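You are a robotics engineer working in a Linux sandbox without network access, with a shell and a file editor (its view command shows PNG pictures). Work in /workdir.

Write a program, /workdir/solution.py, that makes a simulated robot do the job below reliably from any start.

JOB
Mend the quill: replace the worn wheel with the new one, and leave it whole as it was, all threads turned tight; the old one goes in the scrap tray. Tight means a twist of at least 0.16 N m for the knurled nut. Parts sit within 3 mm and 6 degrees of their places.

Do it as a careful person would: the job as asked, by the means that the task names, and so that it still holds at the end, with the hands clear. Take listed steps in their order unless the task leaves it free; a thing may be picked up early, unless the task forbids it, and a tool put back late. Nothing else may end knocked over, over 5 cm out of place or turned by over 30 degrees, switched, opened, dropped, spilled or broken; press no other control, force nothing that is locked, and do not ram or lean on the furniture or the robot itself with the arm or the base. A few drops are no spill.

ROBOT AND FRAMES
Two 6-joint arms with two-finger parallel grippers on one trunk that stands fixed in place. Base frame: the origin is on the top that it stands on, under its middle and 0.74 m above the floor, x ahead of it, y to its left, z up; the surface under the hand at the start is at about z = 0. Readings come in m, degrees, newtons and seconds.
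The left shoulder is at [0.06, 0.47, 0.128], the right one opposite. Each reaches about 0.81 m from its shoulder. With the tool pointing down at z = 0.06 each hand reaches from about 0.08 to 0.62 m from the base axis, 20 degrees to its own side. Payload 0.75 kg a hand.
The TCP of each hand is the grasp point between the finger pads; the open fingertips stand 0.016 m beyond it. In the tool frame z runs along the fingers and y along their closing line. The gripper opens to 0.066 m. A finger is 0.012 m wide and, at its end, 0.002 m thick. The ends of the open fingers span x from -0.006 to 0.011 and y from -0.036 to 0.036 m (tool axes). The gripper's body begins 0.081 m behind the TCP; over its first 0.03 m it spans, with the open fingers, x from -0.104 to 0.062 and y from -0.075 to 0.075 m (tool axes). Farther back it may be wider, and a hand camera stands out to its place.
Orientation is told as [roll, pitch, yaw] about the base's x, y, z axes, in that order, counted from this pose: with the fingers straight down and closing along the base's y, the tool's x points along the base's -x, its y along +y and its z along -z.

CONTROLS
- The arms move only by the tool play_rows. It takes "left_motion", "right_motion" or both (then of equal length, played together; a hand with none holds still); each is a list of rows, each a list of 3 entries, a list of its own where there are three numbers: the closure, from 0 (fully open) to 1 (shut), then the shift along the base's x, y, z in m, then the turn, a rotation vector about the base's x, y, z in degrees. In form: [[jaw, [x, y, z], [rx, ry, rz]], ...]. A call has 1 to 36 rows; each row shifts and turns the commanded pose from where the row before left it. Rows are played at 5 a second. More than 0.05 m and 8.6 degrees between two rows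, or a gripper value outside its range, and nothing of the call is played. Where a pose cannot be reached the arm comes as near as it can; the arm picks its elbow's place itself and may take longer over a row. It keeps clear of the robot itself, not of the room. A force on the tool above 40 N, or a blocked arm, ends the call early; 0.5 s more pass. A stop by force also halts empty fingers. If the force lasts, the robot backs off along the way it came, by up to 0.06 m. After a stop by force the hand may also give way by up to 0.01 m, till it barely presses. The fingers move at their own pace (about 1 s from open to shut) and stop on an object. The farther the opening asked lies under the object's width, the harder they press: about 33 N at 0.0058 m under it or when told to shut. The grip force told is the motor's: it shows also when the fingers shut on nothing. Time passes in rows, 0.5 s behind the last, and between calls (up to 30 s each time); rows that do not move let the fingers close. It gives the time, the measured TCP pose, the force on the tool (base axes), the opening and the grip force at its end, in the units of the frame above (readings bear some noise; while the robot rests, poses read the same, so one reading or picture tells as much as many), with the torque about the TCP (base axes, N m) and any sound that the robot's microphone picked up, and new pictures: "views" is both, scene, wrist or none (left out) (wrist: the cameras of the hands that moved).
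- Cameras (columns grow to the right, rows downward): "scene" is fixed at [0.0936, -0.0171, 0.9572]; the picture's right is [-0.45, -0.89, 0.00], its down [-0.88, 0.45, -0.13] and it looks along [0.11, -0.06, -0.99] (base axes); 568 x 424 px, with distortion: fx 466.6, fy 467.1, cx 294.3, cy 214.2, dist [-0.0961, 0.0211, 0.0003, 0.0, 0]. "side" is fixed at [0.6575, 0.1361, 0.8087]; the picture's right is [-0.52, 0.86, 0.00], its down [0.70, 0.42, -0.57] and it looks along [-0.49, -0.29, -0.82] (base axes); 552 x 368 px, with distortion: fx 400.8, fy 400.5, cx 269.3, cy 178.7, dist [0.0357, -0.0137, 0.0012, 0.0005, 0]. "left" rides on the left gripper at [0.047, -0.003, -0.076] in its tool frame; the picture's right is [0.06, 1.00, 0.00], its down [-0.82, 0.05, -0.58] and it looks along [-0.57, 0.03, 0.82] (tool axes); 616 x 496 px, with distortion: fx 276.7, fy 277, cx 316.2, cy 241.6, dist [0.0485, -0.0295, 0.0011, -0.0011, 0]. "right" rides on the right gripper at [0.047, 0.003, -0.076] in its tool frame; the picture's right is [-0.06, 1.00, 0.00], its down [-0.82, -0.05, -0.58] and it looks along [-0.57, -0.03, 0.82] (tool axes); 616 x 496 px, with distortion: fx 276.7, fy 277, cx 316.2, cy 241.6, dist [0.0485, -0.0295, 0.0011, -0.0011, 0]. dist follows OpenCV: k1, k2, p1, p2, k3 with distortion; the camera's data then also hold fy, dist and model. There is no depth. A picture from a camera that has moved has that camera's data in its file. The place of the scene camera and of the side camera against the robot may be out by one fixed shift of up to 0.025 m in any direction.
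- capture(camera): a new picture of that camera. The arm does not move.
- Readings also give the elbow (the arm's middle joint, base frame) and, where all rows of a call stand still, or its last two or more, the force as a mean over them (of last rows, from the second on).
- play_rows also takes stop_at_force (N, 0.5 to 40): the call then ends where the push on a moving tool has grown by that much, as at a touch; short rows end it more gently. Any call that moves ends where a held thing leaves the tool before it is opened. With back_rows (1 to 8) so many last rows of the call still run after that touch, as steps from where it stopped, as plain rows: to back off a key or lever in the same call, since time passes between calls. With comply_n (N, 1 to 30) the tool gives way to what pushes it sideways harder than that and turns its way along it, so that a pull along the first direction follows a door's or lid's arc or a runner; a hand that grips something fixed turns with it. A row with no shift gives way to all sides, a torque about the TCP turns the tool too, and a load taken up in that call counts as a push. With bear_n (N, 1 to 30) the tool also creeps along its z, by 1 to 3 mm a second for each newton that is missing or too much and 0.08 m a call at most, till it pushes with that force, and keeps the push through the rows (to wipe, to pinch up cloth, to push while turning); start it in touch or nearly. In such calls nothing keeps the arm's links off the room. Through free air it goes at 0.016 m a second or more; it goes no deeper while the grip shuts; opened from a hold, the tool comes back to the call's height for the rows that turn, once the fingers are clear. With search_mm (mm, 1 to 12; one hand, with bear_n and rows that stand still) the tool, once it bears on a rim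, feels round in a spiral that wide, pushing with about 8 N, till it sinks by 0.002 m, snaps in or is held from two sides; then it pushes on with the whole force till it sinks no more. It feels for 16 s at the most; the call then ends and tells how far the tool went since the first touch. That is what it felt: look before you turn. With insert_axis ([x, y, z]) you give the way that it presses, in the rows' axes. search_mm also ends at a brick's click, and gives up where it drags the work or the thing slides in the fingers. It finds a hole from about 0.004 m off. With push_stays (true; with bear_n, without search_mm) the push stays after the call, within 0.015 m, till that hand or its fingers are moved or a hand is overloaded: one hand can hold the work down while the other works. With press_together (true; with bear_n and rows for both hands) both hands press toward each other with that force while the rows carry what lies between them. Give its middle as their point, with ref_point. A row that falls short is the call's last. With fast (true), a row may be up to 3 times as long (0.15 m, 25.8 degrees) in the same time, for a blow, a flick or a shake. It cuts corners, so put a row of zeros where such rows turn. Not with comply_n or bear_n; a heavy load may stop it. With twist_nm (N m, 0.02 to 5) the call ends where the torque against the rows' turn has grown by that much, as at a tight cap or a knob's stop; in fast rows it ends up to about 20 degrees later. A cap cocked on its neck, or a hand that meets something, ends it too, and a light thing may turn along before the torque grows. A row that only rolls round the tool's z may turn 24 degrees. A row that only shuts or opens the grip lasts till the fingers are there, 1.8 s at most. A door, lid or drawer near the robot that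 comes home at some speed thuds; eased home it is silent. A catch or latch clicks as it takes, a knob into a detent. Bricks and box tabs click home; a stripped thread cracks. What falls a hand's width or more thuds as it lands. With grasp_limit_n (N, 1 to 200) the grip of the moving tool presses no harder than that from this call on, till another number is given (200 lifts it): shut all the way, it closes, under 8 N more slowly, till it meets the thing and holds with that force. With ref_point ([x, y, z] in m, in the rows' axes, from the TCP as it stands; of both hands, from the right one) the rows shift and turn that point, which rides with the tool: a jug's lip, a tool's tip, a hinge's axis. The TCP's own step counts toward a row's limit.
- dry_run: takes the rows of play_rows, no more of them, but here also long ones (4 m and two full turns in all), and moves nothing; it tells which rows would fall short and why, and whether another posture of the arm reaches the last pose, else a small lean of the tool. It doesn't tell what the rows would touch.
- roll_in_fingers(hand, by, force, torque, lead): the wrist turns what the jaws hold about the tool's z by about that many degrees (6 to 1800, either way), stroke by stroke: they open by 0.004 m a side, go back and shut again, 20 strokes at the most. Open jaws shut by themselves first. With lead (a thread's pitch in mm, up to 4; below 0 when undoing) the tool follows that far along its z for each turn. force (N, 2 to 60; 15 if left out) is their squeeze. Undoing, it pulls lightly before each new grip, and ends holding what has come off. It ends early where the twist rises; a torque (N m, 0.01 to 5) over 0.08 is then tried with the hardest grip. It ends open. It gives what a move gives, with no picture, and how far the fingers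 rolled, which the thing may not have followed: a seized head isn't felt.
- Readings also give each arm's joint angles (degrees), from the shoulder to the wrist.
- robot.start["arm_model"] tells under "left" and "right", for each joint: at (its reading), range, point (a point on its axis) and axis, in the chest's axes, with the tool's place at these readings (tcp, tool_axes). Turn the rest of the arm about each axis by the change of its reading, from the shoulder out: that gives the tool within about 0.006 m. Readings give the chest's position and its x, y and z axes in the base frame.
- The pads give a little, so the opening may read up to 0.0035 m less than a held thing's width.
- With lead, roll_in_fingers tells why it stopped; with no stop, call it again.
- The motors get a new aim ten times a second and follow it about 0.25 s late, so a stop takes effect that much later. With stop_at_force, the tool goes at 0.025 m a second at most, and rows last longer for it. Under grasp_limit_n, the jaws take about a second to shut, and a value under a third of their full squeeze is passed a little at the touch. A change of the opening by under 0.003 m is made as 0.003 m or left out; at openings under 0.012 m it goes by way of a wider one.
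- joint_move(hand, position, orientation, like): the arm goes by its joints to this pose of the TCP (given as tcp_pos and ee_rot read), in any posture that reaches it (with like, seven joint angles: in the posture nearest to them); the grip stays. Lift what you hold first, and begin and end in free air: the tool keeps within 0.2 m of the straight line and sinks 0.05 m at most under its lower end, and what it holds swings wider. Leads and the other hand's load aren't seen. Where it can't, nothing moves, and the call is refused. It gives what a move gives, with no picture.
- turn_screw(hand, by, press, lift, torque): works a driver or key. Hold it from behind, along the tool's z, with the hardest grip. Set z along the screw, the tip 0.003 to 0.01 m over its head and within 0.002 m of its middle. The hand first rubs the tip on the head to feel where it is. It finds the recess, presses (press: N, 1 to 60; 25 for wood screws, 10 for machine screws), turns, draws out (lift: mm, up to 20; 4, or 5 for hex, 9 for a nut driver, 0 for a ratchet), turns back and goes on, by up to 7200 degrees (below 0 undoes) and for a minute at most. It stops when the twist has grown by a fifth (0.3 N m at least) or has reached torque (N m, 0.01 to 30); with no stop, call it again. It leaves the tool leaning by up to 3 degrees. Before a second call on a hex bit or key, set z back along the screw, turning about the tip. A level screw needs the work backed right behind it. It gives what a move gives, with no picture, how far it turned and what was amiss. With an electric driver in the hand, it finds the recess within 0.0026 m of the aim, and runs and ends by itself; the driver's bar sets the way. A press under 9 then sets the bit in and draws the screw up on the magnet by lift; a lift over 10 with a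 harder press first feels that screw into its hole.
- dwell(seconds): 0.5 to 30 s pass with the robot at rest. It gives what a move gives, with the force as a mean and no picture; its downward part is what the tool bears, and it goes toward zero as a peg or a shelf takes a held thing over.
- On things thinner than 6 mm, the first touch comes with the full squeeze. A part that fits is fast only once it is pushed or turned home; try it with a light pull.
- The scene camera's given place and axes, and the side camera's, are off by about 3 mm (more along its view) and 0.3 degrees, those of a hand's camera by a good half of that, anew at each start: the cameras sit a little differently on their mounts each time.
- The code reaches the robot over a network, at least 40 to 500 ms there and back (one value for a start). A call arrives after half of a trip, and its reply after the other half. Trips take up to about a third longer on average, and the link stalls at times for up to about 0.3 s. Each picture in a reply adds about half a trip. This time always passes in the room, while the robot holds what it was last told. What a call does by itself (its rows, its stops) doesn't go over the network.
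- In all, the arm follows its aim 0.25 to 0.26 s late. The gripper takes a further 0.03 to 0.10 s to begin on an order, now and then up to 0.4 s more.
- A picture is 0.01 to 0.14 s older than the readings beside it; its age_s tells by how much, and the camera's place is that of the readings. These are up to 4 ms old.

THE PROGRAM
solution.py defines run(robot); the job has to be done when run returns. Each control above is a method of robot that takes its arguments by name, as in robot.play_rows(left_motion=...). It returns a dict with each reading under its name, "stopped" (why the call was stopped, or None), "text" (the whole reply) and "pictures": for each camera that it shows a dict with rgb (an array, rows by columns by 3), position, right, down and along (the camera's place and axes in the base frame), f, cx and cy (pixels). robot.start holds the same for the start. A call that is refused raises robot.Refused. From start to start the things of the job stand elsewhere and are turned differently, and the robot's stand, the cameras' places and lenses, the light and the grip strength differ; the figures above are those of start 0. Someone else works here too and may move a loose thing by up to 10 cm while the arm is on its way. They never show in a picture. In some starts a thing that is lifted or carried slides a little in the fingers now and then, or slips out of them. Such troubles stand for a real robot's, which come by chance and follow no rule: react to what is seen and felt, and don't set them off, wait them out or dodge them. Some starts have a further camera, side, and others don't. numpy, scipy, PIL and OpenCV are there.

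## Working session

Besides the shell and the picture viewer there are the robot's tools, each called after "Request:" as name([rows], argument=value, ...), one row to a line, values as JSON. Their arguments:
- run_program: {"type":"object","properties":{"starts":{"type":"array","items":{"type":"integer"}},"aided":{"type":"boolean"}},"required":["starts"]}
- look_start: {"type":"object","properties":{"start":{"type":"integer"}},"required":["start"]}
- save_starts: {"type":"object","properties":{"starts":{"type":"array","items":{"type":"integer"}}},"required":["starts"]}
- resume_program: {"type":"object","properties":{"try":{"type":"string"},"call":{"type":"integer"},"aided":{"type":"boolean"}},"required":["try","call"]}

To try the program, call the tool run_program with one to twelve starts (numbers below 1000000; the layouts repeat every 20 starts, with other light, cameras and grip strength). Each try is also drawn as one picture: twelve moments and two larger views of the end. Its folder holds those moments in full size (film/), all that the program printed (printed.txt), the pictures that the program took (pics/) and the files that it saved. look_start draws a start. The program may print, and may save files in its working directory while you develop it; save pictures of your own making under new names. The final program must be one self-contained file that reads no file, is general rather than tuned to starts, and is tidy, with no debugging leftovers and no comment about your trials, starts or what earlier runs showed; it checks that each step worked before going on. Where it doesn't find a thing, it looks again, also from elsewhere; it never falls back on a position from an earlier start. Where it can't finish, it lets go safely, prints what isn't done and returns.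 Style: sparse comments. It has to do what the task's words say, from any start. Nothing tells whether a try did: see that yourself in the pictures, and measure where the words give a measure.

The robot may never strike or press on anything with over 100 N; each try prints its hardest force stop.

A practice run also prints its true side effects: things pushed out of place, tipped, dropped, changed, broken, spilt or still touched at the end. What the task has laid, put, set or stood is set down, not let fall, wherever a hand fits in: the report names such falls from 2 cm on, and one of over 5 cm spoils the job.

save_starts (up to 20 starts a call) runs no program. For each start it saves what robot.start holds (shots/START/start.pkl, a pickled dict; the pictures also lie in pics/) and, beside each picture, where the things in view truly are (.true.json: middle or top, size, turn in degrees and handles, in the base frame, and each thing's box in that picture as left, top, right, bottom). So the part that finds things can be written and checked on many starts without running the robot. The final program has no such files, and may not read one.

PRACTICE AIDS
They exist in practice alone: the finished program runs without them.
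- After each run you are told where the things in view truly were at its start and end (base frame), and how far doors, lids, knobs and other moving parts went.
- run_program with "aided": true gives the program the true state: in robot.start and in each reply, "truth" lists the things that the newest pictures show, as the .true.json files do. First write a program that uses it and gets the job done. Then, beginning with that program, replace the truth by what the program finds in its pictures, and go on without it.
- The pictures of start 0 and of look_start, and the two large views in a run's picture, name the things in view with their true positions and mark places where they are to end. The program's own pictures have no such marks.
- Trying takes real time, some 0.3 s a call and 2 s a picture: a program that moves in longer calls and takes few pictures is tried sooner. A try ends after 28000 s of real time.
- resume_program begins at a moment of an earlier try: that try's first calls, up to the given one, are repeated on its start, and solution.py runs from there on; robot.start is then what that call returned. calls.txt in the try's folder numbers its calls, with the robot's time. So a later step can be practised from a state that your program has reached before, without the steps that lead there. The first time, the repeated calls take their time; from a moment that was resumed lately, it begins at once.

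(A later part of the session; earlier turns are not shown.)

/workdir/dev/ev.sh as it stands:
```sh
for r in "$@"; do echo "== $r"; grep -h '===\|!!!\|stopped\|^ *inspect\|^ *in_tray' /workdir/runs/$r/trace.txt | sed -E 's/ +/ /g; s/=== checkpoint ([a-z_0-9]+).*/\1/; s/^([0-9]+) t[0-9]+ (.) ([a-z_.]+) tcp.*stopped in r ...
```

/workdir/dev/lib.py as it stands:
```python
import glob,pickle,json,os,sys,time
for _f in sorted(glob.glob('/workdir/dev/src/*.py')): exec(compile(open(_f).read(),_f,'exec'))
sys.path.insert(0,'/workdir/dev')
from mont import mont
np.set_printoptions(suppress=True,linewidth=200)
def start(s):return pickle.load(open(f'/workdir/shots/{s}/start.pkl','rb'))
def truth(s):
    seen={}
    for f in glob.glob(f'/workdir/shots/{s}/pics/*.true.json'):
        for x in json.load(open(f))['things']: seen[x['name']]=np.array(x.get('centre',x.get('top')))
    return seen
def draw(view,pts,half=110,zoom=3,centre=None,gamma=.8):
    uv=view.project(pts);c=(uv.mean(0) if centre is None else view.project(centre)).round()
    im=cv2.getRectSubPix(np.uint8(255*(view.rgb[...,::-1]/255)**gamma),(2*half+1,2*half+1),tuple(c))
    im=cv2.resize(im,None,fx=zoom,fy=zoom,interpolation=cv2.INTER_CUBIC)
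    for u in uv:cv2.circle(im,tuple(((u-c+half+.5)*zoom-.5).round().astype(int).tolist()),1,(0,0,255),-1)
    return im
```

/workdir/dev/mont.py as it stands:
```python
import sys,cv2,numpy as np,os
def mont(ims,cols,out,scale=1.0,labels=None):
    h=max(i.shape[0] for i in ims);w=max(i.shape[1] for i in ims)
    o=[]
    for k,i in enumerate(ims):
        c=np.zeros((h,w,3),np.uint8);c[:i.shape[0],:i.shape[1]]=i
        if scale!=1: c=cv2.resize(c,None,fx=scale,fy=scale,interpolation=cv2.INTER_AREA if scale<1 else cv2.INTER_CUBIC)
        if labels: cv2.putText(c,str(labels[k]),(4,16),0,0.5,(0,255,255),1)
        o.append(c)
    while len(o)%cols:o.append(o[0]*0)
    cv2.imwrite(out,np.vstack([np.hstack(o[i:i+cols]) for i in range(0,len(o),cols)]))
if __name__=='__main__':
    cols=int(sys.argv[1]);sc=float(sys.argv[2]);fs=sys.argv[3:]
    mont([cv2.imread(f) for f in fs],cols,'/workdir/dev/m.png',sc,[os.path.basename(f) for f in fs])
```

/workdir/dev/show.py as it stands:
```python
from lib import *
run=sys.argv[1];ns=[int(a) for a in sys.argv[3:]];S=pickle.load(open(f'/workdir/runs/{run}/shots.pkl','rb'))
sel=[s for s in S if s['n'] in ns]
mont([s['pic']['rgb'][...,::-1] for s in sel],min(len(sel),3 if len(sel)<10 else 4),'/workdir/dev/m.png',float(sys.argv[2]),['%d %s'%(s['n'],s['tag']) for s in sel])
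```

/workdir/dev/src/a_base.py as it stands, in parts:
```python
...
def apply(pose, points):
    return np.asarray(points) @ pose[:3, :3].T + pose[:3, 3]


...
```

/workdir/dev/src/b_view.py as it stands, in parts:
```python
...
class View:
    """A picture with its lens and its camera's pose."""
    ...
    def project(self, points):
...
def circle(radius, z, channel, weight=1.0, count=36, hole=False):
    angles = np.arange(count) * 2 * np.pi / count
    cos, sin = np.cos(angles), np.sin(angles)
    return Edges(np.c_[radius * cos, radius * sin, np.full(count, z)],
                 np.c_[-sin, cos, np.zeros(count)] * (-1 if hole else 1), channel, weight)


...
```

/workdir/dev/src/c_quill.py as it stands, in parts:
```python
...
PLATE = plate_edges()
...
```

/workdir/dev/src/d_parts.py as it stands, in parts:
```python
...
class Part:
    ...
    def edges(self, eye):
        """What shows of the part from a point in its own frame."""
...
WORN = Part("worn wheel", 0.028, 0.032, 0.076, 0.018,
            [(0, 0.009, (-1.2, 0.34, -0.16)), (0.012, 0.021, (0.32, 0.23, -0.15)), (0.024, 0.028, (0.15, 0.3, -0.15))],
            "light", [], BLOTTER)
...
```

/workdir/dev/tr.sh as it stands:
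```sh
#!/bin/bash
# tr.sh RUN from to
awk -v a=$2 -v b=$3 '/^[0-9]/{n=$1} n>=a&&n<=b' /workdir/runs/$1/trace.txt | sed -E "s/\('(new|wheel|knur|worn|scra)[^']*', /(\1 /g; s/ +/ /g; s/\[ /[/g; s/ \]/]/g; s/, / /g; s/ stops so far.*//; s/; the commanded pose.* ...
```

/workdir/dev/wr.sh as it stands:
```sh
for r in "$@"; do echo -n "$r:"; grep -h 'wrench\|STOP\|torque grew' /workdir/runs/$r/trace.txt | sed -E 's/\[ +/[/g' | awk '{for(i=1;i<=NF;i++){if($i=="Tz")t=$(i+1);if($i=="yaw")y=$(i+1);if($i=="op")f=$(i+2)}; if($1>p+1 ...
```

```bash
cd /workdir && bash dev/ev.sh 014_start6 014_start17 014_start12 | cut -c1-1500; dev/tr.sh 014_start6 145 163 200
```

```text
== 014_start6
remove_nut_3|i:nut -0.0014|remove_fla_115|i:flange -0.0008|remove_wor_145|i:worn wheel None|scrap_wor_162|tray False 0.2769|!!! Stopped: the worn wheel was not found|!!! Not done: putting it in the scrap tray, fitting the new wheel, fitting the flange, fitting the nut, tightening the nut|
== 014_start17
remove_nut_3|i:nut -0.0017|remove_fla_120|i:flange -0.0005|remove_wor_152|i:worn wheel None|scrap_wor_169|tray False 0.2510|!!! Stopped: the worn wheel was not found|!!! Not done: putting it in the scrap tray, fitting the new wheel, fitting the flange, fitting the nut, tightening the nut|
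== 014_start12
remove_nut_3|i:nut -0.0013|remove_fla_109|i:flange -0.0006|STOP 125 remove.strip.draw_off.move the held thing left the t|!!! Trying again: the flange slipped out of the fingers|recover_fla_125|i:flange -0.0007|remove_fla_129|i:flange -0.0004|!!! Trying again: the fingers missed the flange|recover_fla_139|i:flange -0.0006|remove_fla_143|i:flange -0.0004|remove_wor_172|i:worn wheel 0.0002|scrap_wor_204|tray True 0.9570|fit_on_new_218|slide_on_new_234|i:new wheel -0.0002|fit_on_fla_263|slide_on_fla_276|i:flange -0.0021|fit_on_nut_302|slide_on_nut_323|STOP 325 fit_on.slide_on.travel.move the held thing left the t|!!! Trying again: the nut slipped out of the fingers|recover_nut_325|i:nut None|fit_on_nut_328|!!! Trying again: the nut could not be picked up|recover_nut_392|i:nut None|fit_on_nut_397|!!! Trying again: the nut could not be picked up|recover_nut_460|i:nut None|fit_on_nut_465|!!! Trying again: the nut could not be picked up|recover_nut_528|i:nut None|fit_on_nut_533|!!! Trying again: the nut could not be picked up|recover_nut_596|i:nut None|fit_on_nut_601|!!! Trying again: the nut could not be picked up|recover_nut_664|i:nut None|fit_on_nut_669|!!! Trying again: the nut could not be picked up|recover_nut_732|i:nut None|fit_on_nut_737|!!! Trying again: the nut could not be picked up|recover_nut_800|i:nut None|fit_on_nut_805|!!! Trying again: the nut could not be picked up|recover_nut_868|i:nut None|fit_on_nut_873|!!! Trying again: the nut could not be picked up|recover_nut
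145 t230 l put.release.lift.move tcp [-151.6 -55.7 42.6] yaw -67 tilt [0.3 0.] F [0.2 -0.8 -6.5] Tz 0.0 op 0.052 0.0 
=== checkpoint remove_wor_145 call 145
146 t231 l engage.park.travel.move tcp [-150.9 -55.5 62.2] yaw -67 tilt [-0.2 -0.1] F [-0.4 0. -6.5] Tz 0.0 op 0.052 0.1 
147 t236 l engage.park.travel.move tcp [60.6 382.6 256.] yaw -0 tilt [0.4 -0.1] F [-8.9 -0.7 -6.] Tz 0.01 op 0.052 0.0 
 travel miss [2.53 -4.88 6.05 -0.11 -0.43 -0.06]
148 t237 r strip.engage.calibrate.grip tcp [62.7 -602.3 244.6] yaw -0 tilt [-0.7 0.1] F [0.1 -1.1 -0.2] Tz -0.01 op 0.066 0.0 
149 t242 r engage.calibrate.travel.move tcp [-65.3 -125.6 236.] yaw 65 tilt [14. 29.2] F [-4.4 -9.4 -3.6] Tz -0.03 op 0.066 0.1 
 travel miss [-4.84 2.48 -4. -0.68 -0.04 0.04]
150 t243 r engage.calibrate.sight.look tcp [-65.3 -124.3 236.4] yaw 65 tilt [14. 29.3] F [-4.4 -9.9 -4.2] Tz -0.05 op 0.066 0.1 
 truth [(new [0.35 0.365 0.016] 0) (wheel [0.163 0.042 0.005] 0) (knur [0.163 0.152 0.008] 0) (worn [0.315 0.1 0.092] 0) (scra [0.385 -0.113 0.013] 0)]
 learn surprise [13.06 5.92 2.63 -1.07 -2.75 1.19]
 sight True
151 t246 r engage.calibrate.travel.move tcp [-128.7 -107.7 209.6] yaw 30 tilt [29.6 16.1] F [-0.9 -11.4 -4.4] Tz 0.15 op 0.066 0.0 
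 travel miss [-0.63 -0.45 -0.39 -0.3 -1.3 0.05]
152 t247 r engage.calibrate.sight.look tcp [-129.1 -107.7 210.1] yaw 30 tilt [29.6 16.] F [0.1 -12.1 -3.9] Tz 0.14 op 0.066 0.0 
 truth [(new [0.35 0.365 0.016] 0) (wheel [0.163 0.042 0.005] 0) (knur [0.163 0.152 0.008] 0) (worn [0.315 0.1 0.092] 0) (scra [0.385 -0.113 0.013] 0)]
 learn surprise [-1.07 0.08 -1.41 -0.05 0.16 0.34]
 sight True
153 t250 r engage.calibrate.travel.move tcp [0.9 -168.4 209.] yaw 100 tilt [-7.1 31.9] F [-9.1 -8.1 -3.8] Tz -0.1 op 0.066 0.1 
 travel miss [2.31 -1.42 -0.97 -0.59 1.99 -0.12]
154 t251 r engage.calibrate.sight.look tcp [1.2 -168.2 209.5] yaw 100 tilt [-7.3 32.] F [-10.1 -7.2 -3.9] Tz -0.16 op 0.066 0.2 
 truth [(new [0.35 0.365 0.016] 0) (wheel [0.163 0.042 0.005] 0) (knur [0.163 0.152 0.008] 0) (worn [0.315 0.1 0.092] 0) (scra [0.385 -0.113 0.013] 0)]
 learn surprise [4.21 0.95 2.12 -0.98 0.46 -0.13]
 sight True
155 t254 r engage.calibrate.travel.move tcp [-85.1 -173.5 192.] yaw 65 tilt [14.7 29.4] F [5.7 9.6 1.9] Tz 0.0 op 0.066 0.0 
 travel miss [-3.26 -0.16 1.97 -0.45 -0.81 0.02]
156 t254 r engage.calibrate.sight.look tcp [-85.4 -173.4 192.] yaw 65 tilt [14.8 29.3] F [5.2 8.4 1.] Tz 0.01 op 0.066 0.1 
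 truth [(new [0.35 0.365 0.016] 0) (wheel [0.163 0.042 0.005] 0) (knur [0.163 0.152 0.008] 0) (worn [0.315 0.1 0.092] 0) (scra [0.385 -0.113 0.013] 0)]
 learn surprise [-0.04 -1.62 -1.36 -0.23 0.16 0.01]
 sight True
157 t256 r engage.calibrate.travel.move tcp [-50.4 -110.6 196.4] yaw 65 tilt [14. 29.3] F [-5. -10.6 -3.6] Tz 0.01 op 0.066 0.1 
 travel miss [1.47 -0.57 -3.59 -0.49 0.1 -0.07]
158 t257 r engage.calibrate.sight.look tcp [-49.9 -109.6 196.6] yaw 65 tilt [14. 29.3] F [-5.7 -9.9 -4.2] Tz 0.01 op 0.066 0.1 
 truth [(new [0.35 0.365 0.016] 0) (wheel [0.163 0.042 0.005] 0) (knur [0.163 0.152 0.008] 0) (worn [0.315 0.1 0.092] 0) (scra [0.385 -0.113 0.013] 0)]
 learn surprise [-0.32 0.63 0.01 -0.05 -0.21 -0.08]
 sight True
159 t258 r engage.calibrate.travel.move tcp [-40.3 -84.6 168.9] yaw 65 tilt [13.9 29.8] F [-6. -10.5 -1.] Tz -0.02 op 0.066 0.0 
 travel miss [-1.2 -1.78 -1.05 0.12 0.27 -0.15]
160 t259 r engage.calibrate.sight.look tcp [-40.1 -83.6 168.8] yaw 65 tilt [13.9 29.8] F [-5.3 -9.7 -1.6] Tz -0.01 op 0.066 0.0 
 truth [(new [0.35 0.365 0.016] 0) (wheel [0.163 0.042 0.005] 0) (knur [0.163 0.152 0.008] 0) (worn [0.315 0.1 0.092] 0) (scra [0.385 -0.113 0.013] 0)]
 learn surprise [0.32 0.18 -0.79 0.06 0.01 0.07]
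 sight True
161 t261 r strip.inspect.travel.move tcp [-1.6 -1.9 175.7] yaw 65 tilt [11.9 26.1] F [-8.2 -16.2 -5.7] Tz -0.05 op 0.066 0.0 
 travel miss [-0.12 1.32 -4.25 0.05 -0.01 0.06]
162 t262 r strip.inspect.sight.look tcp [-1. -1.1 176.1] yaw 66 tilt [11.9 26.2] F [-8.5 -17.3 -5.3] Tz -0.04 op 0.066 0.1 
 truth [(new [0.35 0.365 0.016] 0) (wheel [0.163 0.042 0.005] 0) (knur [0.163 0.152 0.008] 0) (worn [0.315 0.1 0.092] 0) (scra [0.385 -0.113 0.013] 0)]
 sight False
 fit worn wheel moved [-0.28 -0.24 1.06 -0. -0. -0.] share 0.24
 inspect worn wheel None
=== checkpoint scrap_wor_162 call 162
163 t268 r views.park.travel.move tcp [58.9 -599. 260.4] yaw 0 tilt [0.5 0.2] F [-9.6 1.3 -6.4] Tz -0.02 op 0.066 0.1 
 travel miss [0.78 0.49 10.4 0.23 -0.52 0.16]
```

```bash
cd /workdir/dev && cat > t1.py <<'E'
from lib import *
ims=[];tags=[]
for run,ns in(('014_start6',(160,162)),('014_start17',(167,169))):
    S=pickle.load(open(f'/workdir/runs/{run}/shots.pkl','rb'))
    for s in S:
        if s['n'] in ns and 'cam' in s:
            v=View(s['pic']);v.pose=s['cam']
            e=WORN.edges(np.zeros(3)).points+np.r_[s['axis'],.108]
            pts=np.vstack([e,apply(s['Q'],PLATE.points)])
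            im=np.uint8(v.rgb[...,::-1]).copy()
            im=cv2.resize(im,None,fx=1.3,fy=1.3)
            for u in v.project(pts)*1.3:cv2.circle(im,tuple(u.round().astype(int).tolist()),1,(0,0,255),-1)
            ims.append(im);tags.append(run+' %d'%s['n'])
mont(ims,2,'m.png',1,tags)
E
python t1.py; cd ..; dev/tr.sh 014_start17 165 170 200 | grep -v truth
```

```text
165 t302 r engage.calibrate.sight.look tcp [-43.7 -98.8 198.8] yaw 66 tilt [11.9 25.9] F [-5.8 -11.4 -3.7] Tz 0.0 op 0.066 0.1 
 learn surprise [-0.28 0.62 -0.09 0.02 -0.13 -0.02]
 sight True
166 t304 r engage.calibrate.travel.move tcp [-32.6 -73. 167.4] yaw 66 tilt [11.8 26.] F [-5.5 -11.2 -2.3] Tz 0.0 op 0.066 0.0 
 travel miss [-0.3 -1.41 -2.62 -0.05 0.14 -0.22]
167 t305 r engage.calibrate.sight.look tcp [-31.9 -72.1 167.4] yaw 66 tilt [11.8 26.] F [-5.5 -11.2 -1.2] Tz -0.02 op 0.066 0.0 
 learn surprise [0.12 0.66 -0.47 0.07 -0.01 0.01]
 sight True
168 t306 r strip.inspect.travel.move tcp [-1.7 -3.5 177.9] yaw 66 tilt [11.2 26.2] F [-8.9 -18.6 -4.7] Tz -0.02 op 0.066 0.1 
 travel miss [-0.23 -0.3 -2.13 -0.07 0.34 0.49]
169 t308 r strip.inspect.sight.look tcp [-0.8 -2.3 178.2] yaw 66 tilt [11.2 26.3] F [-8.1 -17.8 -5.5] Tz -0.05 op 0.066 0.1 
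 sight False
 fit worn wheel moved [0.05 -0.01 40.81 -0. 0. 0.] share 0.08
 inspect worn wheel None
=== checkpoint scrap_wor_169 call 169
170 t314 r views.park.travel.move tcp [71.7 -595.4 258.5] yaw -0 tilt [0.6 -0.1] F [-9.5 0.3 -7.3] Tz 0.0 op 0.066 0.1 
 travel miss [-0.42 0.04 8.47 -0.12 -0.61 -0.03]
```

View /workdir/dev/m.png

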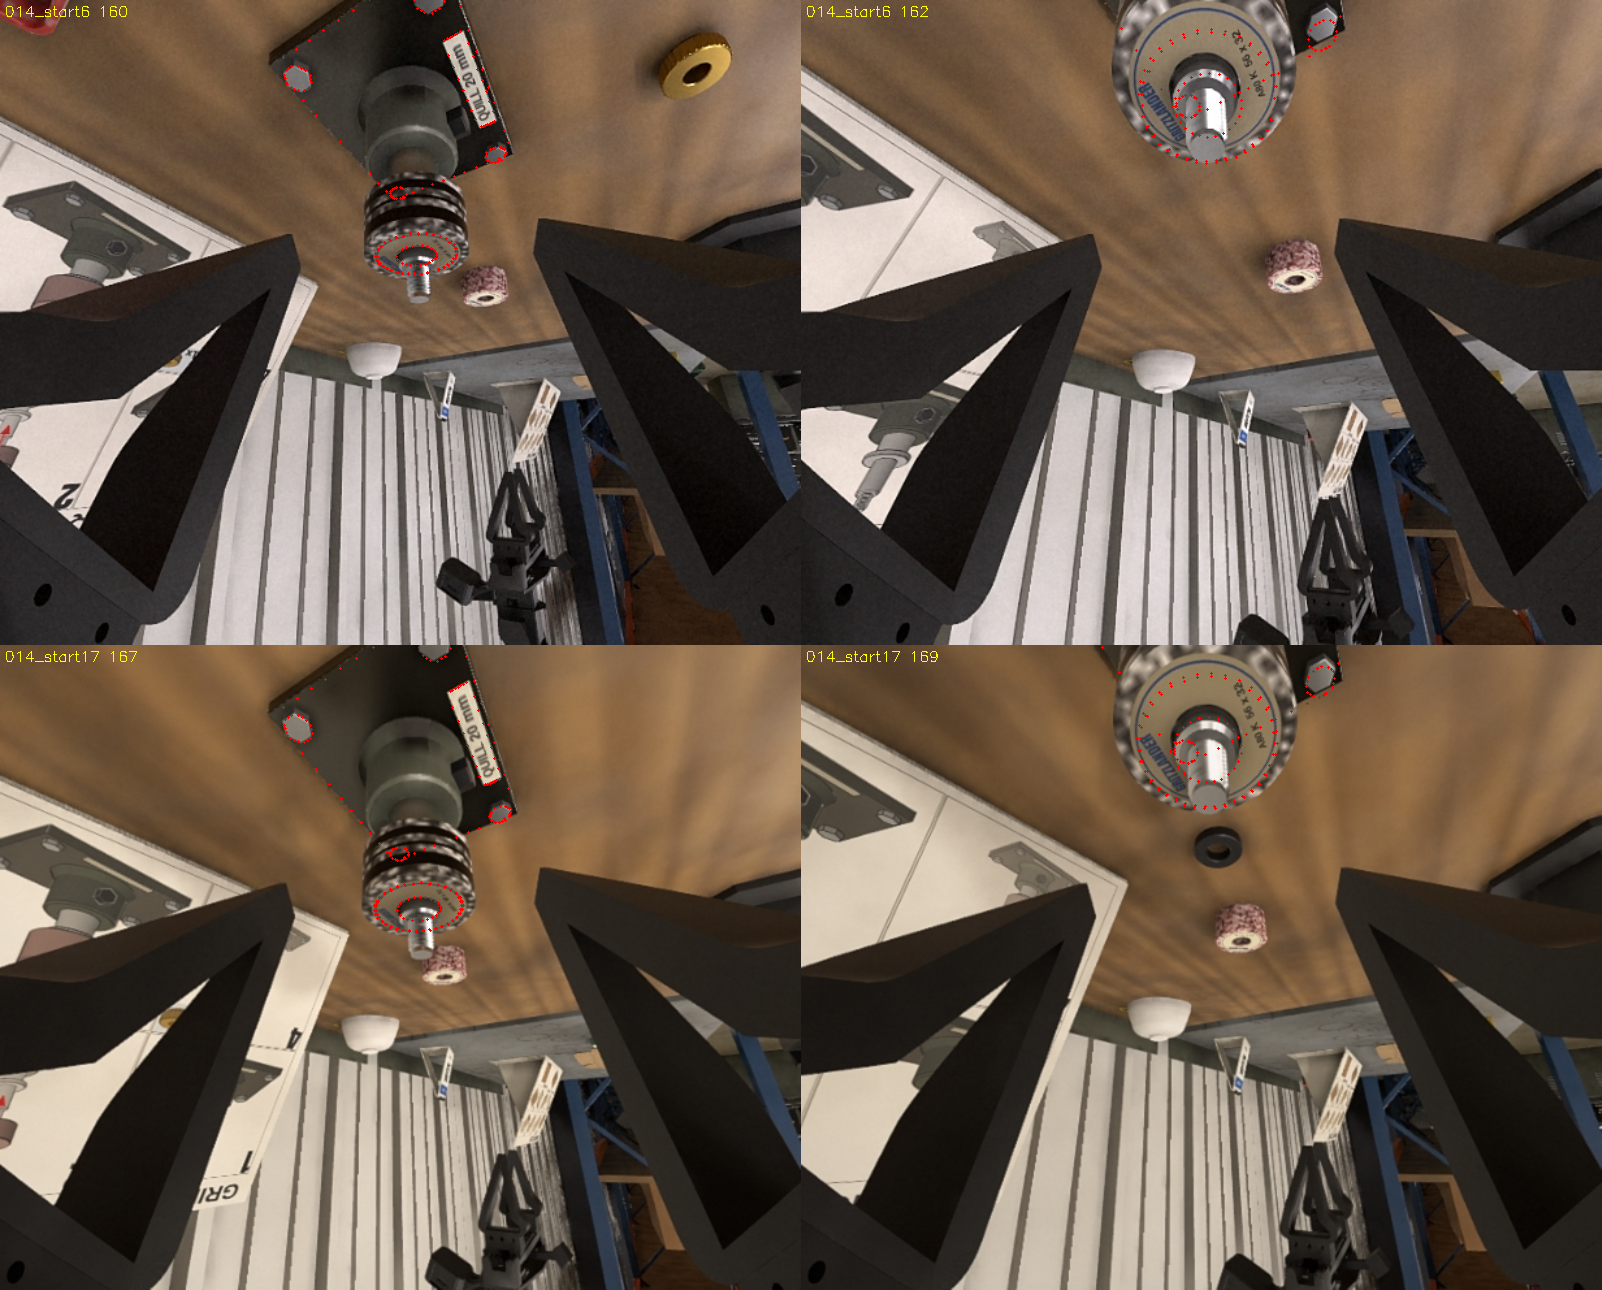

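```bash
cd /workdir && dev/tr.sh 014_start12 323 345 190 | grep -v "travel miss"; cd dev; python show.py 014_start12 0.8 328 329 330 331 332 333 334 335 336 337 338 339 340
```

```text
323 t425 l fetch.pick.lift.move tcp [-105.2 -60.9 55.7] yaw -114 tilt [-0.2 0.2] foot [-105.1 -60.5 35.3] ax [0.1 -0.3] F [0.3 0.7 -7.6] Tz 0.02 op 0.0306 33.5 
=== checkpoint slide_on_nut_323 call 323
324 t426 l fit_on.slide_on.travel.move tcp [-104. -61.6 94.5] yaw -114 tilt [0.1 0.2] foot [-103.8 -61.3 74.2] ax [-0.1 -0.3] F [0.3 0.1 -7.4] Tz 0.02 op 0.0306 33.1 
325 t428 l fit_on.slide_on.travel.move tcp [-65.2 -41.6 177.5] yaw -94 tilt [0.7 -0.] F [4.3 -11.2 4.5] Tz -0.03 op 0.0 23.8 stopped in row 4 (left hand): the held thing left the tool
!!! Trying again: the nut slipped out of the fingers
=== checkpoint recover_nut_325 call 325
326 t430 l check.inspect.travel.move tcp [-0.1 -0.7 164.9] yaw -60 tilt [-0.9 1.3] F [7.8 -15.1 1.6] Tz -0.05 op 0.0 23.1 
327 t432 l recover.check.inspect.grip tcp [0.1 0.4 164.7] yaw -60 tilt [-1. 1.4] F [5.3 -9.4 0.9] Tz 0.02 op 0.0461 0.1 
328 t432 l check.inspect.sight.look tcp [0.1 0.5 164.9] yaw -60 tilt [-1. 1.4] F [3.8 -9.2 0.6] Tz 0.03 op 0.0461 0.1 
 truth [(new [0.315 0.05 0.092] 0) (wheel [0.315 0.05 0.113] 0) (knur [0.26 -0.03 0.008] 0) (worn [0.234 -0.16 0.02] 0) (scra [0.233 -0.158 0.013] 0)]
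 learn surprise [-0.1 -1.56 -0.34 0.57 -0.07 0.]
 sight True
 fit nut moved [-0.35 0.06 -0.25 0. -0. 0.] share 0.10
 inspect nut None
=== checkpoint fit_on_nut_328 call 328
329 t433 l views.park.travel.move tcp [1.1 -0.5 183.3] yaw -60 tilt [-0.6 1.] F [-2. 4.6 -7.2] Tz 0.0 op 0.0461 0.0 
330 t438 l views.park.travel.move tcp [69. 455. 257.3] yaw -0 tilt [0.8 -0.1] F [-7.7 -1.4 -6.7] Tz 0.01 op 0.0461 0.0 
331 capture
 notice nut True [0.264 -0.044 0.015]
 stance None
 stance [66. 15.]
332 t439 r fit_on.fetch.pick.grip tcp [74.6 -531.5 248.3] yaw -0 tilt [-0.5 0.] F [-2.9 -0.2 -3.4] Tz 0.0 op 0.054 0.1 
333 t444 r fetch.pick.travel.move tcp [-61.7 -87.3 86.7] yaw 66 tilt [6.2 13.4] F [-4.1 -11.6 -0.8] Tz -0.07 op 0.054 0.0 
334 t444 r fit_on.fetch.pick.look tcp [-61.9 -85.9 86.1] yaw 66 tilt [6.2 13.4] F [-4.6 -11.3 -0.6] Tz -0.02 op 0.054 0.1 
 truth [(new [0.315 0.05 0.092] 0) (wheel [0.315 0.05 0.113] 0) (knur [0.26 -0.03 0.008] 0) (worn [0.234 -0.16 0.02] 0) (scra [0.233 -0.158 0.013] 0)]
 notice nut True [0.264 -0.045 0.015]
335 t445 r fetch.pick.travel.move tcp [-57.6 -87.8 48.] yaw 66 tilt [6.1 13.7] F [1.1 3. 5.3] Tz 0.01 op 0.054 0.1 
336 t446 r fit_on.fetch.pick.look tcp [-57.2 -88.1 46.1] yaw 66 tilt [6. 13.7] F [0.5 0.8 5.1] Tz -0.01 op 0.054 0.1 
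 truth [(new [0.315 0.05 0.092] 0) (wheel [0.315 0.05 0.113] 0) (knur [0.26 -0.03 0.008] 0) (worn [0.234 -0.16 0.02] 0) (scra [0.233 -0.158 0.013] 0)]
 notice nut False [0.264 -0.045 0.015]
337 t447 r views.park.travel.move tcp [-56.4 -86.5 74.2] yaw 66 tilt [5.9 13.3] F [-1. -1.8 -7.] Tz 0.05 op 0.054 0.1 
338 t452 r views.park.travel.move tcp [72.4 -524.7 261.6] yaw 0 tilt [0.9 -0.] F [-10.5 0.3 -6.8] Tz -0.02 op 0.054 0.0 
339 capture
 notice nut True [0.264 -0.044 0.015]
 stance None
 stance [66. 15.]
340 t453 r fit_on.fetch.pick.grip tcp [72.7 -525.2 262.1] yaw -0 tilt [0.8 -0.] F [-10.4 0.5 -8.] Tz -0.03 op 0.054 0.0 
341 t458 r fetch.pick.travel.move tcp [-59.8 -88.9 85.3] yaw 66 tilt [6.2 13.4] F [-5.4 -11.4 -0.8] Tz -0.03 op 0.054 0.1 
342 t458 r fit_on.fetch.pick.look tcp [-59.6 -87.7 85.3] yaw 66 tilt [6.3 13.5] F [-5.4 -11.8 -0.3] Tz -0.02 op 0.054 0.0 
 truth [(new [0.315 0.05 0.092] 0) (wheel [0.315 0.05 0.113] 0) (knur [0.26 -0.03 0.008] 0) (worn [0.234 -0.16 0.02] 0) (scra [0.233 -0.158 0.013] 0)]
 notice nut True [0.263 -0.046 0.015]
343 t459 r fetch.pick.travel.move tcp [-58.5 -85.6 49.1] yaw 66 tilt [6. 13.6] F [0.5 3.7 4.3] Tz 0.03 op 0.054 0.0 
344 t460 r fit_on.fetch.pick.look tcp [-58.3 -85.9 47.7] yaw 66 tilt [6. 13.5] F [1.7 3.4 4.6] Tz 0.02 op 0.054 0.0 
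 truth [(new [0.315 0.05 0.092] 0) (wheel [0.315 0.05 0.113] 0) (knur [0.26 -0.03 0.008] 0) (worn [0.234 -0.16 0.02] 0) (scra [0.233 -0.158 0.013] 0)]
 notice nut False [0.263 -0.046 0.015]
345 t461 r views.park.travel.move tcp [-59. -85.7 64.5] yaw 66 tilt [5.9 13.1] F [-1. -1.8 -7.] Tz 0.0 op 0.054 0.0 
```

View /workdir/dev/m.png

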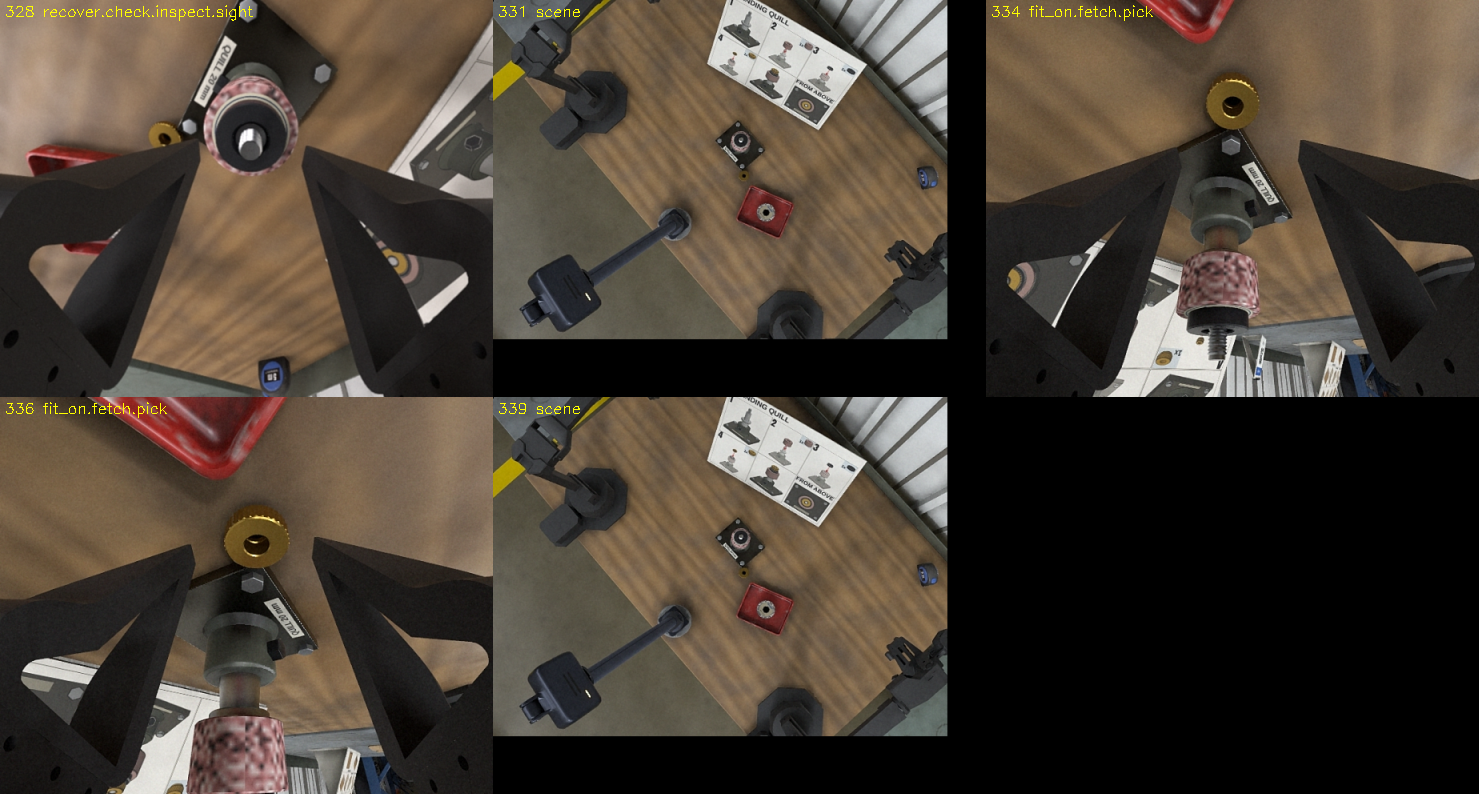

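```bash
cd /workdir && dev/tr.sh 014_start9 15 36 170 | grep -v "travel miss\|truth"; echo; dev/tr.sh 014_start12 122 140 170 | grep -v "travel miss\|truth"
```

```text
15 t29 l engage.calibrate.travel.move tcp [-0.5 1.1 175.2] yaw -69 tilt [0.1 -0.4] F [4.4 -8.8 4.9] Tz 0.01 op 0.066 0.1 
16 t30 l engage.calibrate.sight.look tcp [-0.7 1.3 173.8] yaw -69 tilt [0.1 -0.4] F [4.9 -9.6 5.9] Tz -0.01 op 0.066 0.1 
 learn surprise [0.48 -0.83 -0.43 0.1 -0.05 -0.]
 sight True
17 t31 l round_nut.inspect.travel.move tcp [0.2 -0.7 174.1] yaw -69 tilt [-0.1 0.6] F [-7.8 19.6 -6.6] Tz 0.0 op 0.066 0.1 
18 t32 l round_nut.inspect.sight.look tcp [0.4 -1.1 173.9] yaw -69 tilt [-0.1 0.7] F [-8.1 18.7 -7.1] Tz -0.03 op 0.066 0.1 
 learn surprise [0.07 0.09 -0.23 -0.04 0. -0.01]
 sight True
 fit nut moved [0.25 -0.8 -1.42 -0. -0. 0.] share 0.50
 inspect nut -0.0014227975665529191
19 t33 l unscrew.round_nut.come_round.settle tcp [-0.3 -0. 162.8] yaw -68 tilt [-0.4 1.1] F [2.2 -4. 5.7] Tz -0.03 op 0.066 0.1 
20 t34 l unscrew.round_nut.come_round.settle tcp [1.2 0.2 156.8] yaw -67 tilt [-0.1 1.3] F [5.5 -12.6 3.4] Tz -0.04 op 0.066 0.1 
21 t35 l unscrew.round_nut.come_round.settle tcp [-0.2 0.1 150.8] yaw -67 tilt [-0.4 1.2] F [8.3 -17.6 3.8] Tz -0.02 op 0.066 0.1 
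22 t36 l unscrew.round_nut.come_round.settle tcp [0.8 -0.8 152.8] yaw -66 tilt [0. 0.7] F [6.2 -12.6 -0.6] Tz 0.0 op 0.066 0.0 
23 t37 l round_nut.come_round.lower.move tcp [0.4 0.1 146.9] yaw -66 tilt [0.2 -0.] F [9. -20.8 4.6] Tz -0.04 op 0.066 0.0 
24 t38 l round_nut.come_round.lower.move tcp [0.1 0.4 142.3] yaw -66 tilt [-0.2 -0.1] F [3.5 -9.1 4.7] Tz -0.01 op 0.066 0.1 
25 t39 l round_nut.come_round.lower.move tcp [0.4 0.3 139.4] yaw -66 tilt [-0.2 -0.2] F [4.1 -10.7 4.5] Tz 0.02 op 0.066 0.0 
 lower left -1.6
26 t39 l unscrew.loosen.grip_nut.relax tcp [0.2 0.7 138.5] yaw -66 tilt [-0.3 -0.1] F [5.8 -13.1 2.7] Tz -0.03 op 0.066 0.1 
27 t41 l unscrew.loosen.grip_nut.grip tcp [0.9 1.7 136.5] yaw -66 tilt [-0.2 -0.] F [7.7 -15.4 3.1] Tz -0.02 op 0.044 0.1 
28 t43 l unscrew.loosen.grip_nut.roll_to tcp [0.1 4.4 141.4] yaw -224 tilt [-0. 0.7] F [-0.3 -0.1 -2.2] Tz -0.02 op 0.044 0.1 
29 t44 l unscrew.loosen.grip_nut.settle tcp [0.6 -1.4 140.3] yaw -224 tilt [0.5 -0.7] F [1. -3.9 5.3] Tz 0.02 op 0.044 0.0 
30 t45 l unscrew.loosen.grip_nut.settle tcp [-0.7 -0.6 137.7] yaw -224 tilt [0.1 -0.4] F [-1.6 2.6 1.1] Tz 0.0 op 0.044 0.1 
31 t46 l loosen.grip_nut.close_on.relax tcp [-1.7 -0.2 136.6] yaw -224 tilt [-0.2 -0.2] F [4.2 -9.9 3.8] Tz 0.0 op 0.044 0.0 
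32 t47 l loosen.grip_nut.close_on.grip tcp [-0. 0.5 135.6] yaw -224 tilt [-0. -0.2] F [5.9 -11.7 4.6] Tz 0.02 op 0.0387 32.5 
!!! Trying again: the fingers missed the nut
=== checkpoint recover_nut_32 call 32
33 t49 l recover.clear_hands.grip tcp [-0.1 0.5 135.5] yaw -224 tilt [-0. -0.2] F [2.8 -7.6 3.2] Tz -0.03 op 0.0658 0.0 
34 t50 l recover.clear_hands.lift.move tcp [-1.5 -0.3 177.7] yaw -224 tilt [-0.3 0.4] F [-8.1 17.8 -6.6] Tz 0.02 op 0.0658 0.1 
35 t55 l check.inspect.travel.move tcp [-1.5 -1.5 185.4] yaw -67 tilt [0. 2.7] F [-9.4 20.3 -7.5] Tz 0.01 op 0.0658 0.1 
36 t56 l check.inspect.sight.look tcp [-1.4 -1.6 185.5] yaw -66 tilt [0. 2.7] F [-8.3 19.7 -7.2] Tz -0.04 op 0.0658 0.0 
 learn surprise [0.11 0.06 -0.07 0.06 -0.06 0.07]
 sight True
 fit nut moved [0.5 0.34 3.52 0. -0. 0.] share 0.53
 inspect nut 0.0035223447428210375
=== checkpoint remove_nut_36 call 36

122 t179 l remove.strip.draw_off.move tcp [-1.6 1.6 132.5] yaw -60 tilt [-0.1 0.2] foot [-0.9 0.3 113.6] ax [0.1 -0.3] F [3.1 -5.3 -3.8] Tz 0.0 op 0.0389 32.9 
123 t181 l remove.strip.draw_off.move tcp [-0.9 0.7 141.7] yaw -60 tilt [0. 0.] foot [-0.1 -0.7 122.9] ax [0. -0.1] F [-0.3 -0.3 -7.2] Tz -0.01 op 0.0389 32.7 
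124 t182 l remove.strip.draw_off.move tcp [0.1 0.2 152.7] yaw -59 tilt [0.4 -0.3] foot [1. -1.3 133.9] ax [-0.3 0.2] F [1. -0.9 -6.8] Tz -0.03 op 0.04 0.1 
125 t183 l remove.strip.draw_off.move tcp [1.2 0.9 154.] yaw -60 tilt [0.6 -0.2] F [3.9 -7.8 4.] Tz -0.02 op 0.0 26.3 stopped in row 1 (left hand): the held thing left th
!!! Trying again: the flange slipped out of the fingers
=== checkpoint recover_fla_125 call 125
126 t185 l recover.clear_hands.grip tcp [1. 1.2 153.8] yaw -60 tilt [0.6 -0.1] F [2.9 -5.2 2.9] Tz 0.02 op 0.0659 0.0 
127 t186 l recover.clear_hands.lift.move tcp [0.9 1.7 176.2] yaw -59 tilt [0.4 0.2] F [-4. 7.8 -5.6] Tz 0.0 op 0.0659 0.1 
128 t186 l check.inspect.travel.move tcp [-0.3 0.3 172.4] yaw -60 tilt [-0.4 0.8] F [-8.1 15.2 -5.8] Tz 0.01 op 0.0659 0.0 
129 t187 l check.inspect.sight.look tcp [-0.4 0.1 172.2] yaw -60 tilt [-0.6 0.8] F [-8. 14.8 -5.6] Tz 0.01 op 0.0659 0.1 
 learn surprise [-0.34 -1.6 0.34 0.52 -0.15 0.01]
 sight True
 fit flange moved [-0.1 -0.37 -0.79 -0. 0. 0.] share 0.50
 inspect flange -0.000787551913390333
=== checkpoint remove_fla_129 call 129
130 t188 l strip.inspect.travel.move tcp [0.5 -1.4 175.2] yaw -60 tilt [-0.3 0.4] F [-1.2 3.4 -6.6] Tz 0.02 op 0.0659 0.0 
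131 t189 l strip.inspect.sight.look tcp [0.5 -1.6 175.7] yaw -60 tilt [-0.2 0.4] F [-1.5 3.3 -5.6] Tz 0.0 op 0.0659 0.1 
 learn surprise [-0.34 -1.77 -0.03 0.56 -0.11 -0.02]
 sight True
 fit flange moved [-0.15 -0.31 -0.46 -0. 0. 0.] share 0.51
 inspect flange -0.0004618725830088516
132 t190 l remove.strip.move tcp [-1. 0.5 147.] yaw -60 tilt [-0.3 0.5] F [8.4 -16.2 2.5] Tz 0.05 op 0.0659 0.1 
133 t191 l strip.take.come_round.settle tcp [-0.2 0.3 143.2] yaw -60 tilt [-0. 0.2] F [4.8 -10.3 4.1] Tz 0.04 op 0.0659 0.1 
134 t192 l take.come_round.lower.move tcp [0.1 -0. 139.4] yaw -60 tilt [0.1 0.1] F [3.4 -7.3 4.2] Tz -0.01 op 0.0659 0.0 
135 t193 l take.come_round.lower.move tcp [0.4 0.6 133.4] yaw -60 tilt [0.2 -0.] F [1.8 -5.1 4.7] Tz 0.04 op 0.0659 0.1 
136 t194 l take.come_round.lower.move tcp [-0.3 1.2 127.9] yaw -60 tilt [-0. -0.1] F [1.8 -2.7 5.5] Tz -0.01 op 0.0659 0.1 
 lower left -0.9
137 t195 l remove.strip.take.settle tcp [0.2 -0.1 126.6] yaw -60 tilt [0.2 -0.4] F [2.8 -3.7 4.8] Tz -0.06 op 0.0659 0.1 
138 t196 l strip.take.close_on.relax tcp [0.6 -0.2 125.2] yaw -59 tilt [0.3 -0.5] F [5.1 -7.8 3.7] Tz 0.0 op 0.0659 0.1 
139 t197 l strip.take.close_on.grip tcp [0.2 -0.5 125.] yaw -59 tilt [0.3 -0.7] F [5.1 -9.1 4.6] Tz 0.0 op 0.0551 33.0 
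!!! Trying again: the fingers missed the flange
=== checkpoint recover_fla_139 call 139
140 t198 l recover.clear_hands.grip tcp [0.2 -0.3 124.8] yaw -59 tilt [0.3 -0.7] F [4.4 -8.9 3.4] Tz 0.03 op 0.0659 0.1 
```

```bash
cd /workdir && bash dev/wr.sh 014_start{1,3,9,10,11,13,14,15,18} | cut -c1-230
```

```text
014_start1:
   [33 grip 31.6] -216:-0.35 -208:-0.25 -199:-0.2 -191:-0.05 -183:-0.06 -175:-0.04
   [381 grip 31.8] -144:-0.28 STOP
   [388 grip 32.4] 97:0.29 94:0.34 91:0.32
014_start3:
   [30 grip 30.6] -218:-0.27 -210:-0.33 -202:-0.25 -193:-0.18 -185:-0.11 -177:-0.13 -169:-0.09
   [409 grip 31.5] -162:-0.26 STOP
   [419 grip 31.3] 95:0.3 92:0.31 89:0.34
014_start9:
   [55 grip 32.5] -219:-0.34 -210:-0.22 -202:-0.15 -193:-0.05 -186:-0.09 -177:-0.07
   [421 grip 33.2] -145:-0.28 STOP
   [433 grip 32.8] 94:0.27 91:0.29 88:0.39
014_start10:
   [35 grip 33.0] -214:-0.34 -205:-0.21 -197:-0.15 -189:-0.08 -181:-0.03 -173:-0.09
   [385 grip 32.9] -165:-0.33 STOP
   [394 grip 32.7] 97:0.31 95:0.38 91:0.34
014_start11:
   [31 grip 32.7] -222:-0.34 -213:-0.2 -205:-0.1 -196:-0.04 -189:-0.04 -181:-0.06
   [354 grip 32.7] -165:-0.29 STOP
   [364 grip 33.5] 90:0.28 87:0.33 84:0.35
014_start13:
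   [30 grip 32.5] -217:-0.35 -209:-0.29 -201:-0.21 -193:-0.13 -184:-0.07 -176:-0.02
   [361 grip 33.2] -164:-0.28 STOP
   [370 grip 33.0] 96:0.28 94:0.31 90:0.29
014_start14:
   [34 grip 33.0] -209:-0.3 -201:-0.23 -193:-0.14 -184:-0.08 -176:-0.09 -168:-0.07
   [392 grip 32.6] -138:-0.23 STOP
   [400 grip 32.9] 103:0.28 100:0.4 97:0.38
014_start15:
   [59 grip 32.8] -213:-0.33 -205:-0.21 -196:-0.18 -188:-0.05 -180:-0.07 -172:-0.04
   [414 grip 33.4] -143:-0.19 STOP
   [426 grip 32.7] 98:0.26 95:0.34 92:0.34
014_start18:
   [35 grip 32.2] -211:-0.33 -202:-0.24 -194:-0.17 -186:-0.09 -178:-0.07 -170:-0.06
   [393 grip 32.9] -28:-0.13 STOP
   [401 grip 33.1] 95:0.09 92:0.07 89:0.08 86:0.1 83:0.06 80:0.09 77:0.06 74:0.08 71:0.08 67:0.08 65:0.06 62:0.11 59:0.06 56:0.09
   [425 grip 32.8] -20:-0.17 STOP
   [436 grip 32.9] 95:0.14 92:0.2 89:0.2 86:0.24 83:0.3 81:0.36
```

```bash
cd /workdir && bash dev/ev.sh 014_start18; cat runs/014_start18/printed.txt | tail -20 | cut -c1-250; grep -n "checkpoint fit_on_new" runs/014_start18/trace.txt
```

```text
== 014_start18
remove_nut_3|i:nut -0.0013|remove_fla_105|i:flange -0.0010|remove_wor_133|i:worn wheel 5.3076e-05|scrap_wor_167|tray True 0.6721|fit_on_new_184|STOP 209 fetch.put_aside.travel.move the held thing left the t|!!! Trying again: the new wheel slipped out of the fingers|recover_new_209|i:new wheel None|fit_on_new_213|slide_on_new_230|i:new wheel -0.0006|fit_on_fla_263|slide_on_fla_276|i:flange -0.0025|fit_on_nut_295|slide_on_nut_307|screw_down_nut_326|i:nut 0.0101|STOP 393 screw_down.roll_to the torque grew by the am|STOP 425 screw_down.roll_to the torque grew by the am|i:nut -0.0015|!!! The quill is mended and the worn wheel is in the scrap tray.|
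Trying again: the new wheel slipped out of the fingers
The quill is mended and the worn wheel is in the scrap tray.
289:=== checkpoint fit_on_new_184 call 184
344:=== checkpoint fit_on_new_213 call 213
```

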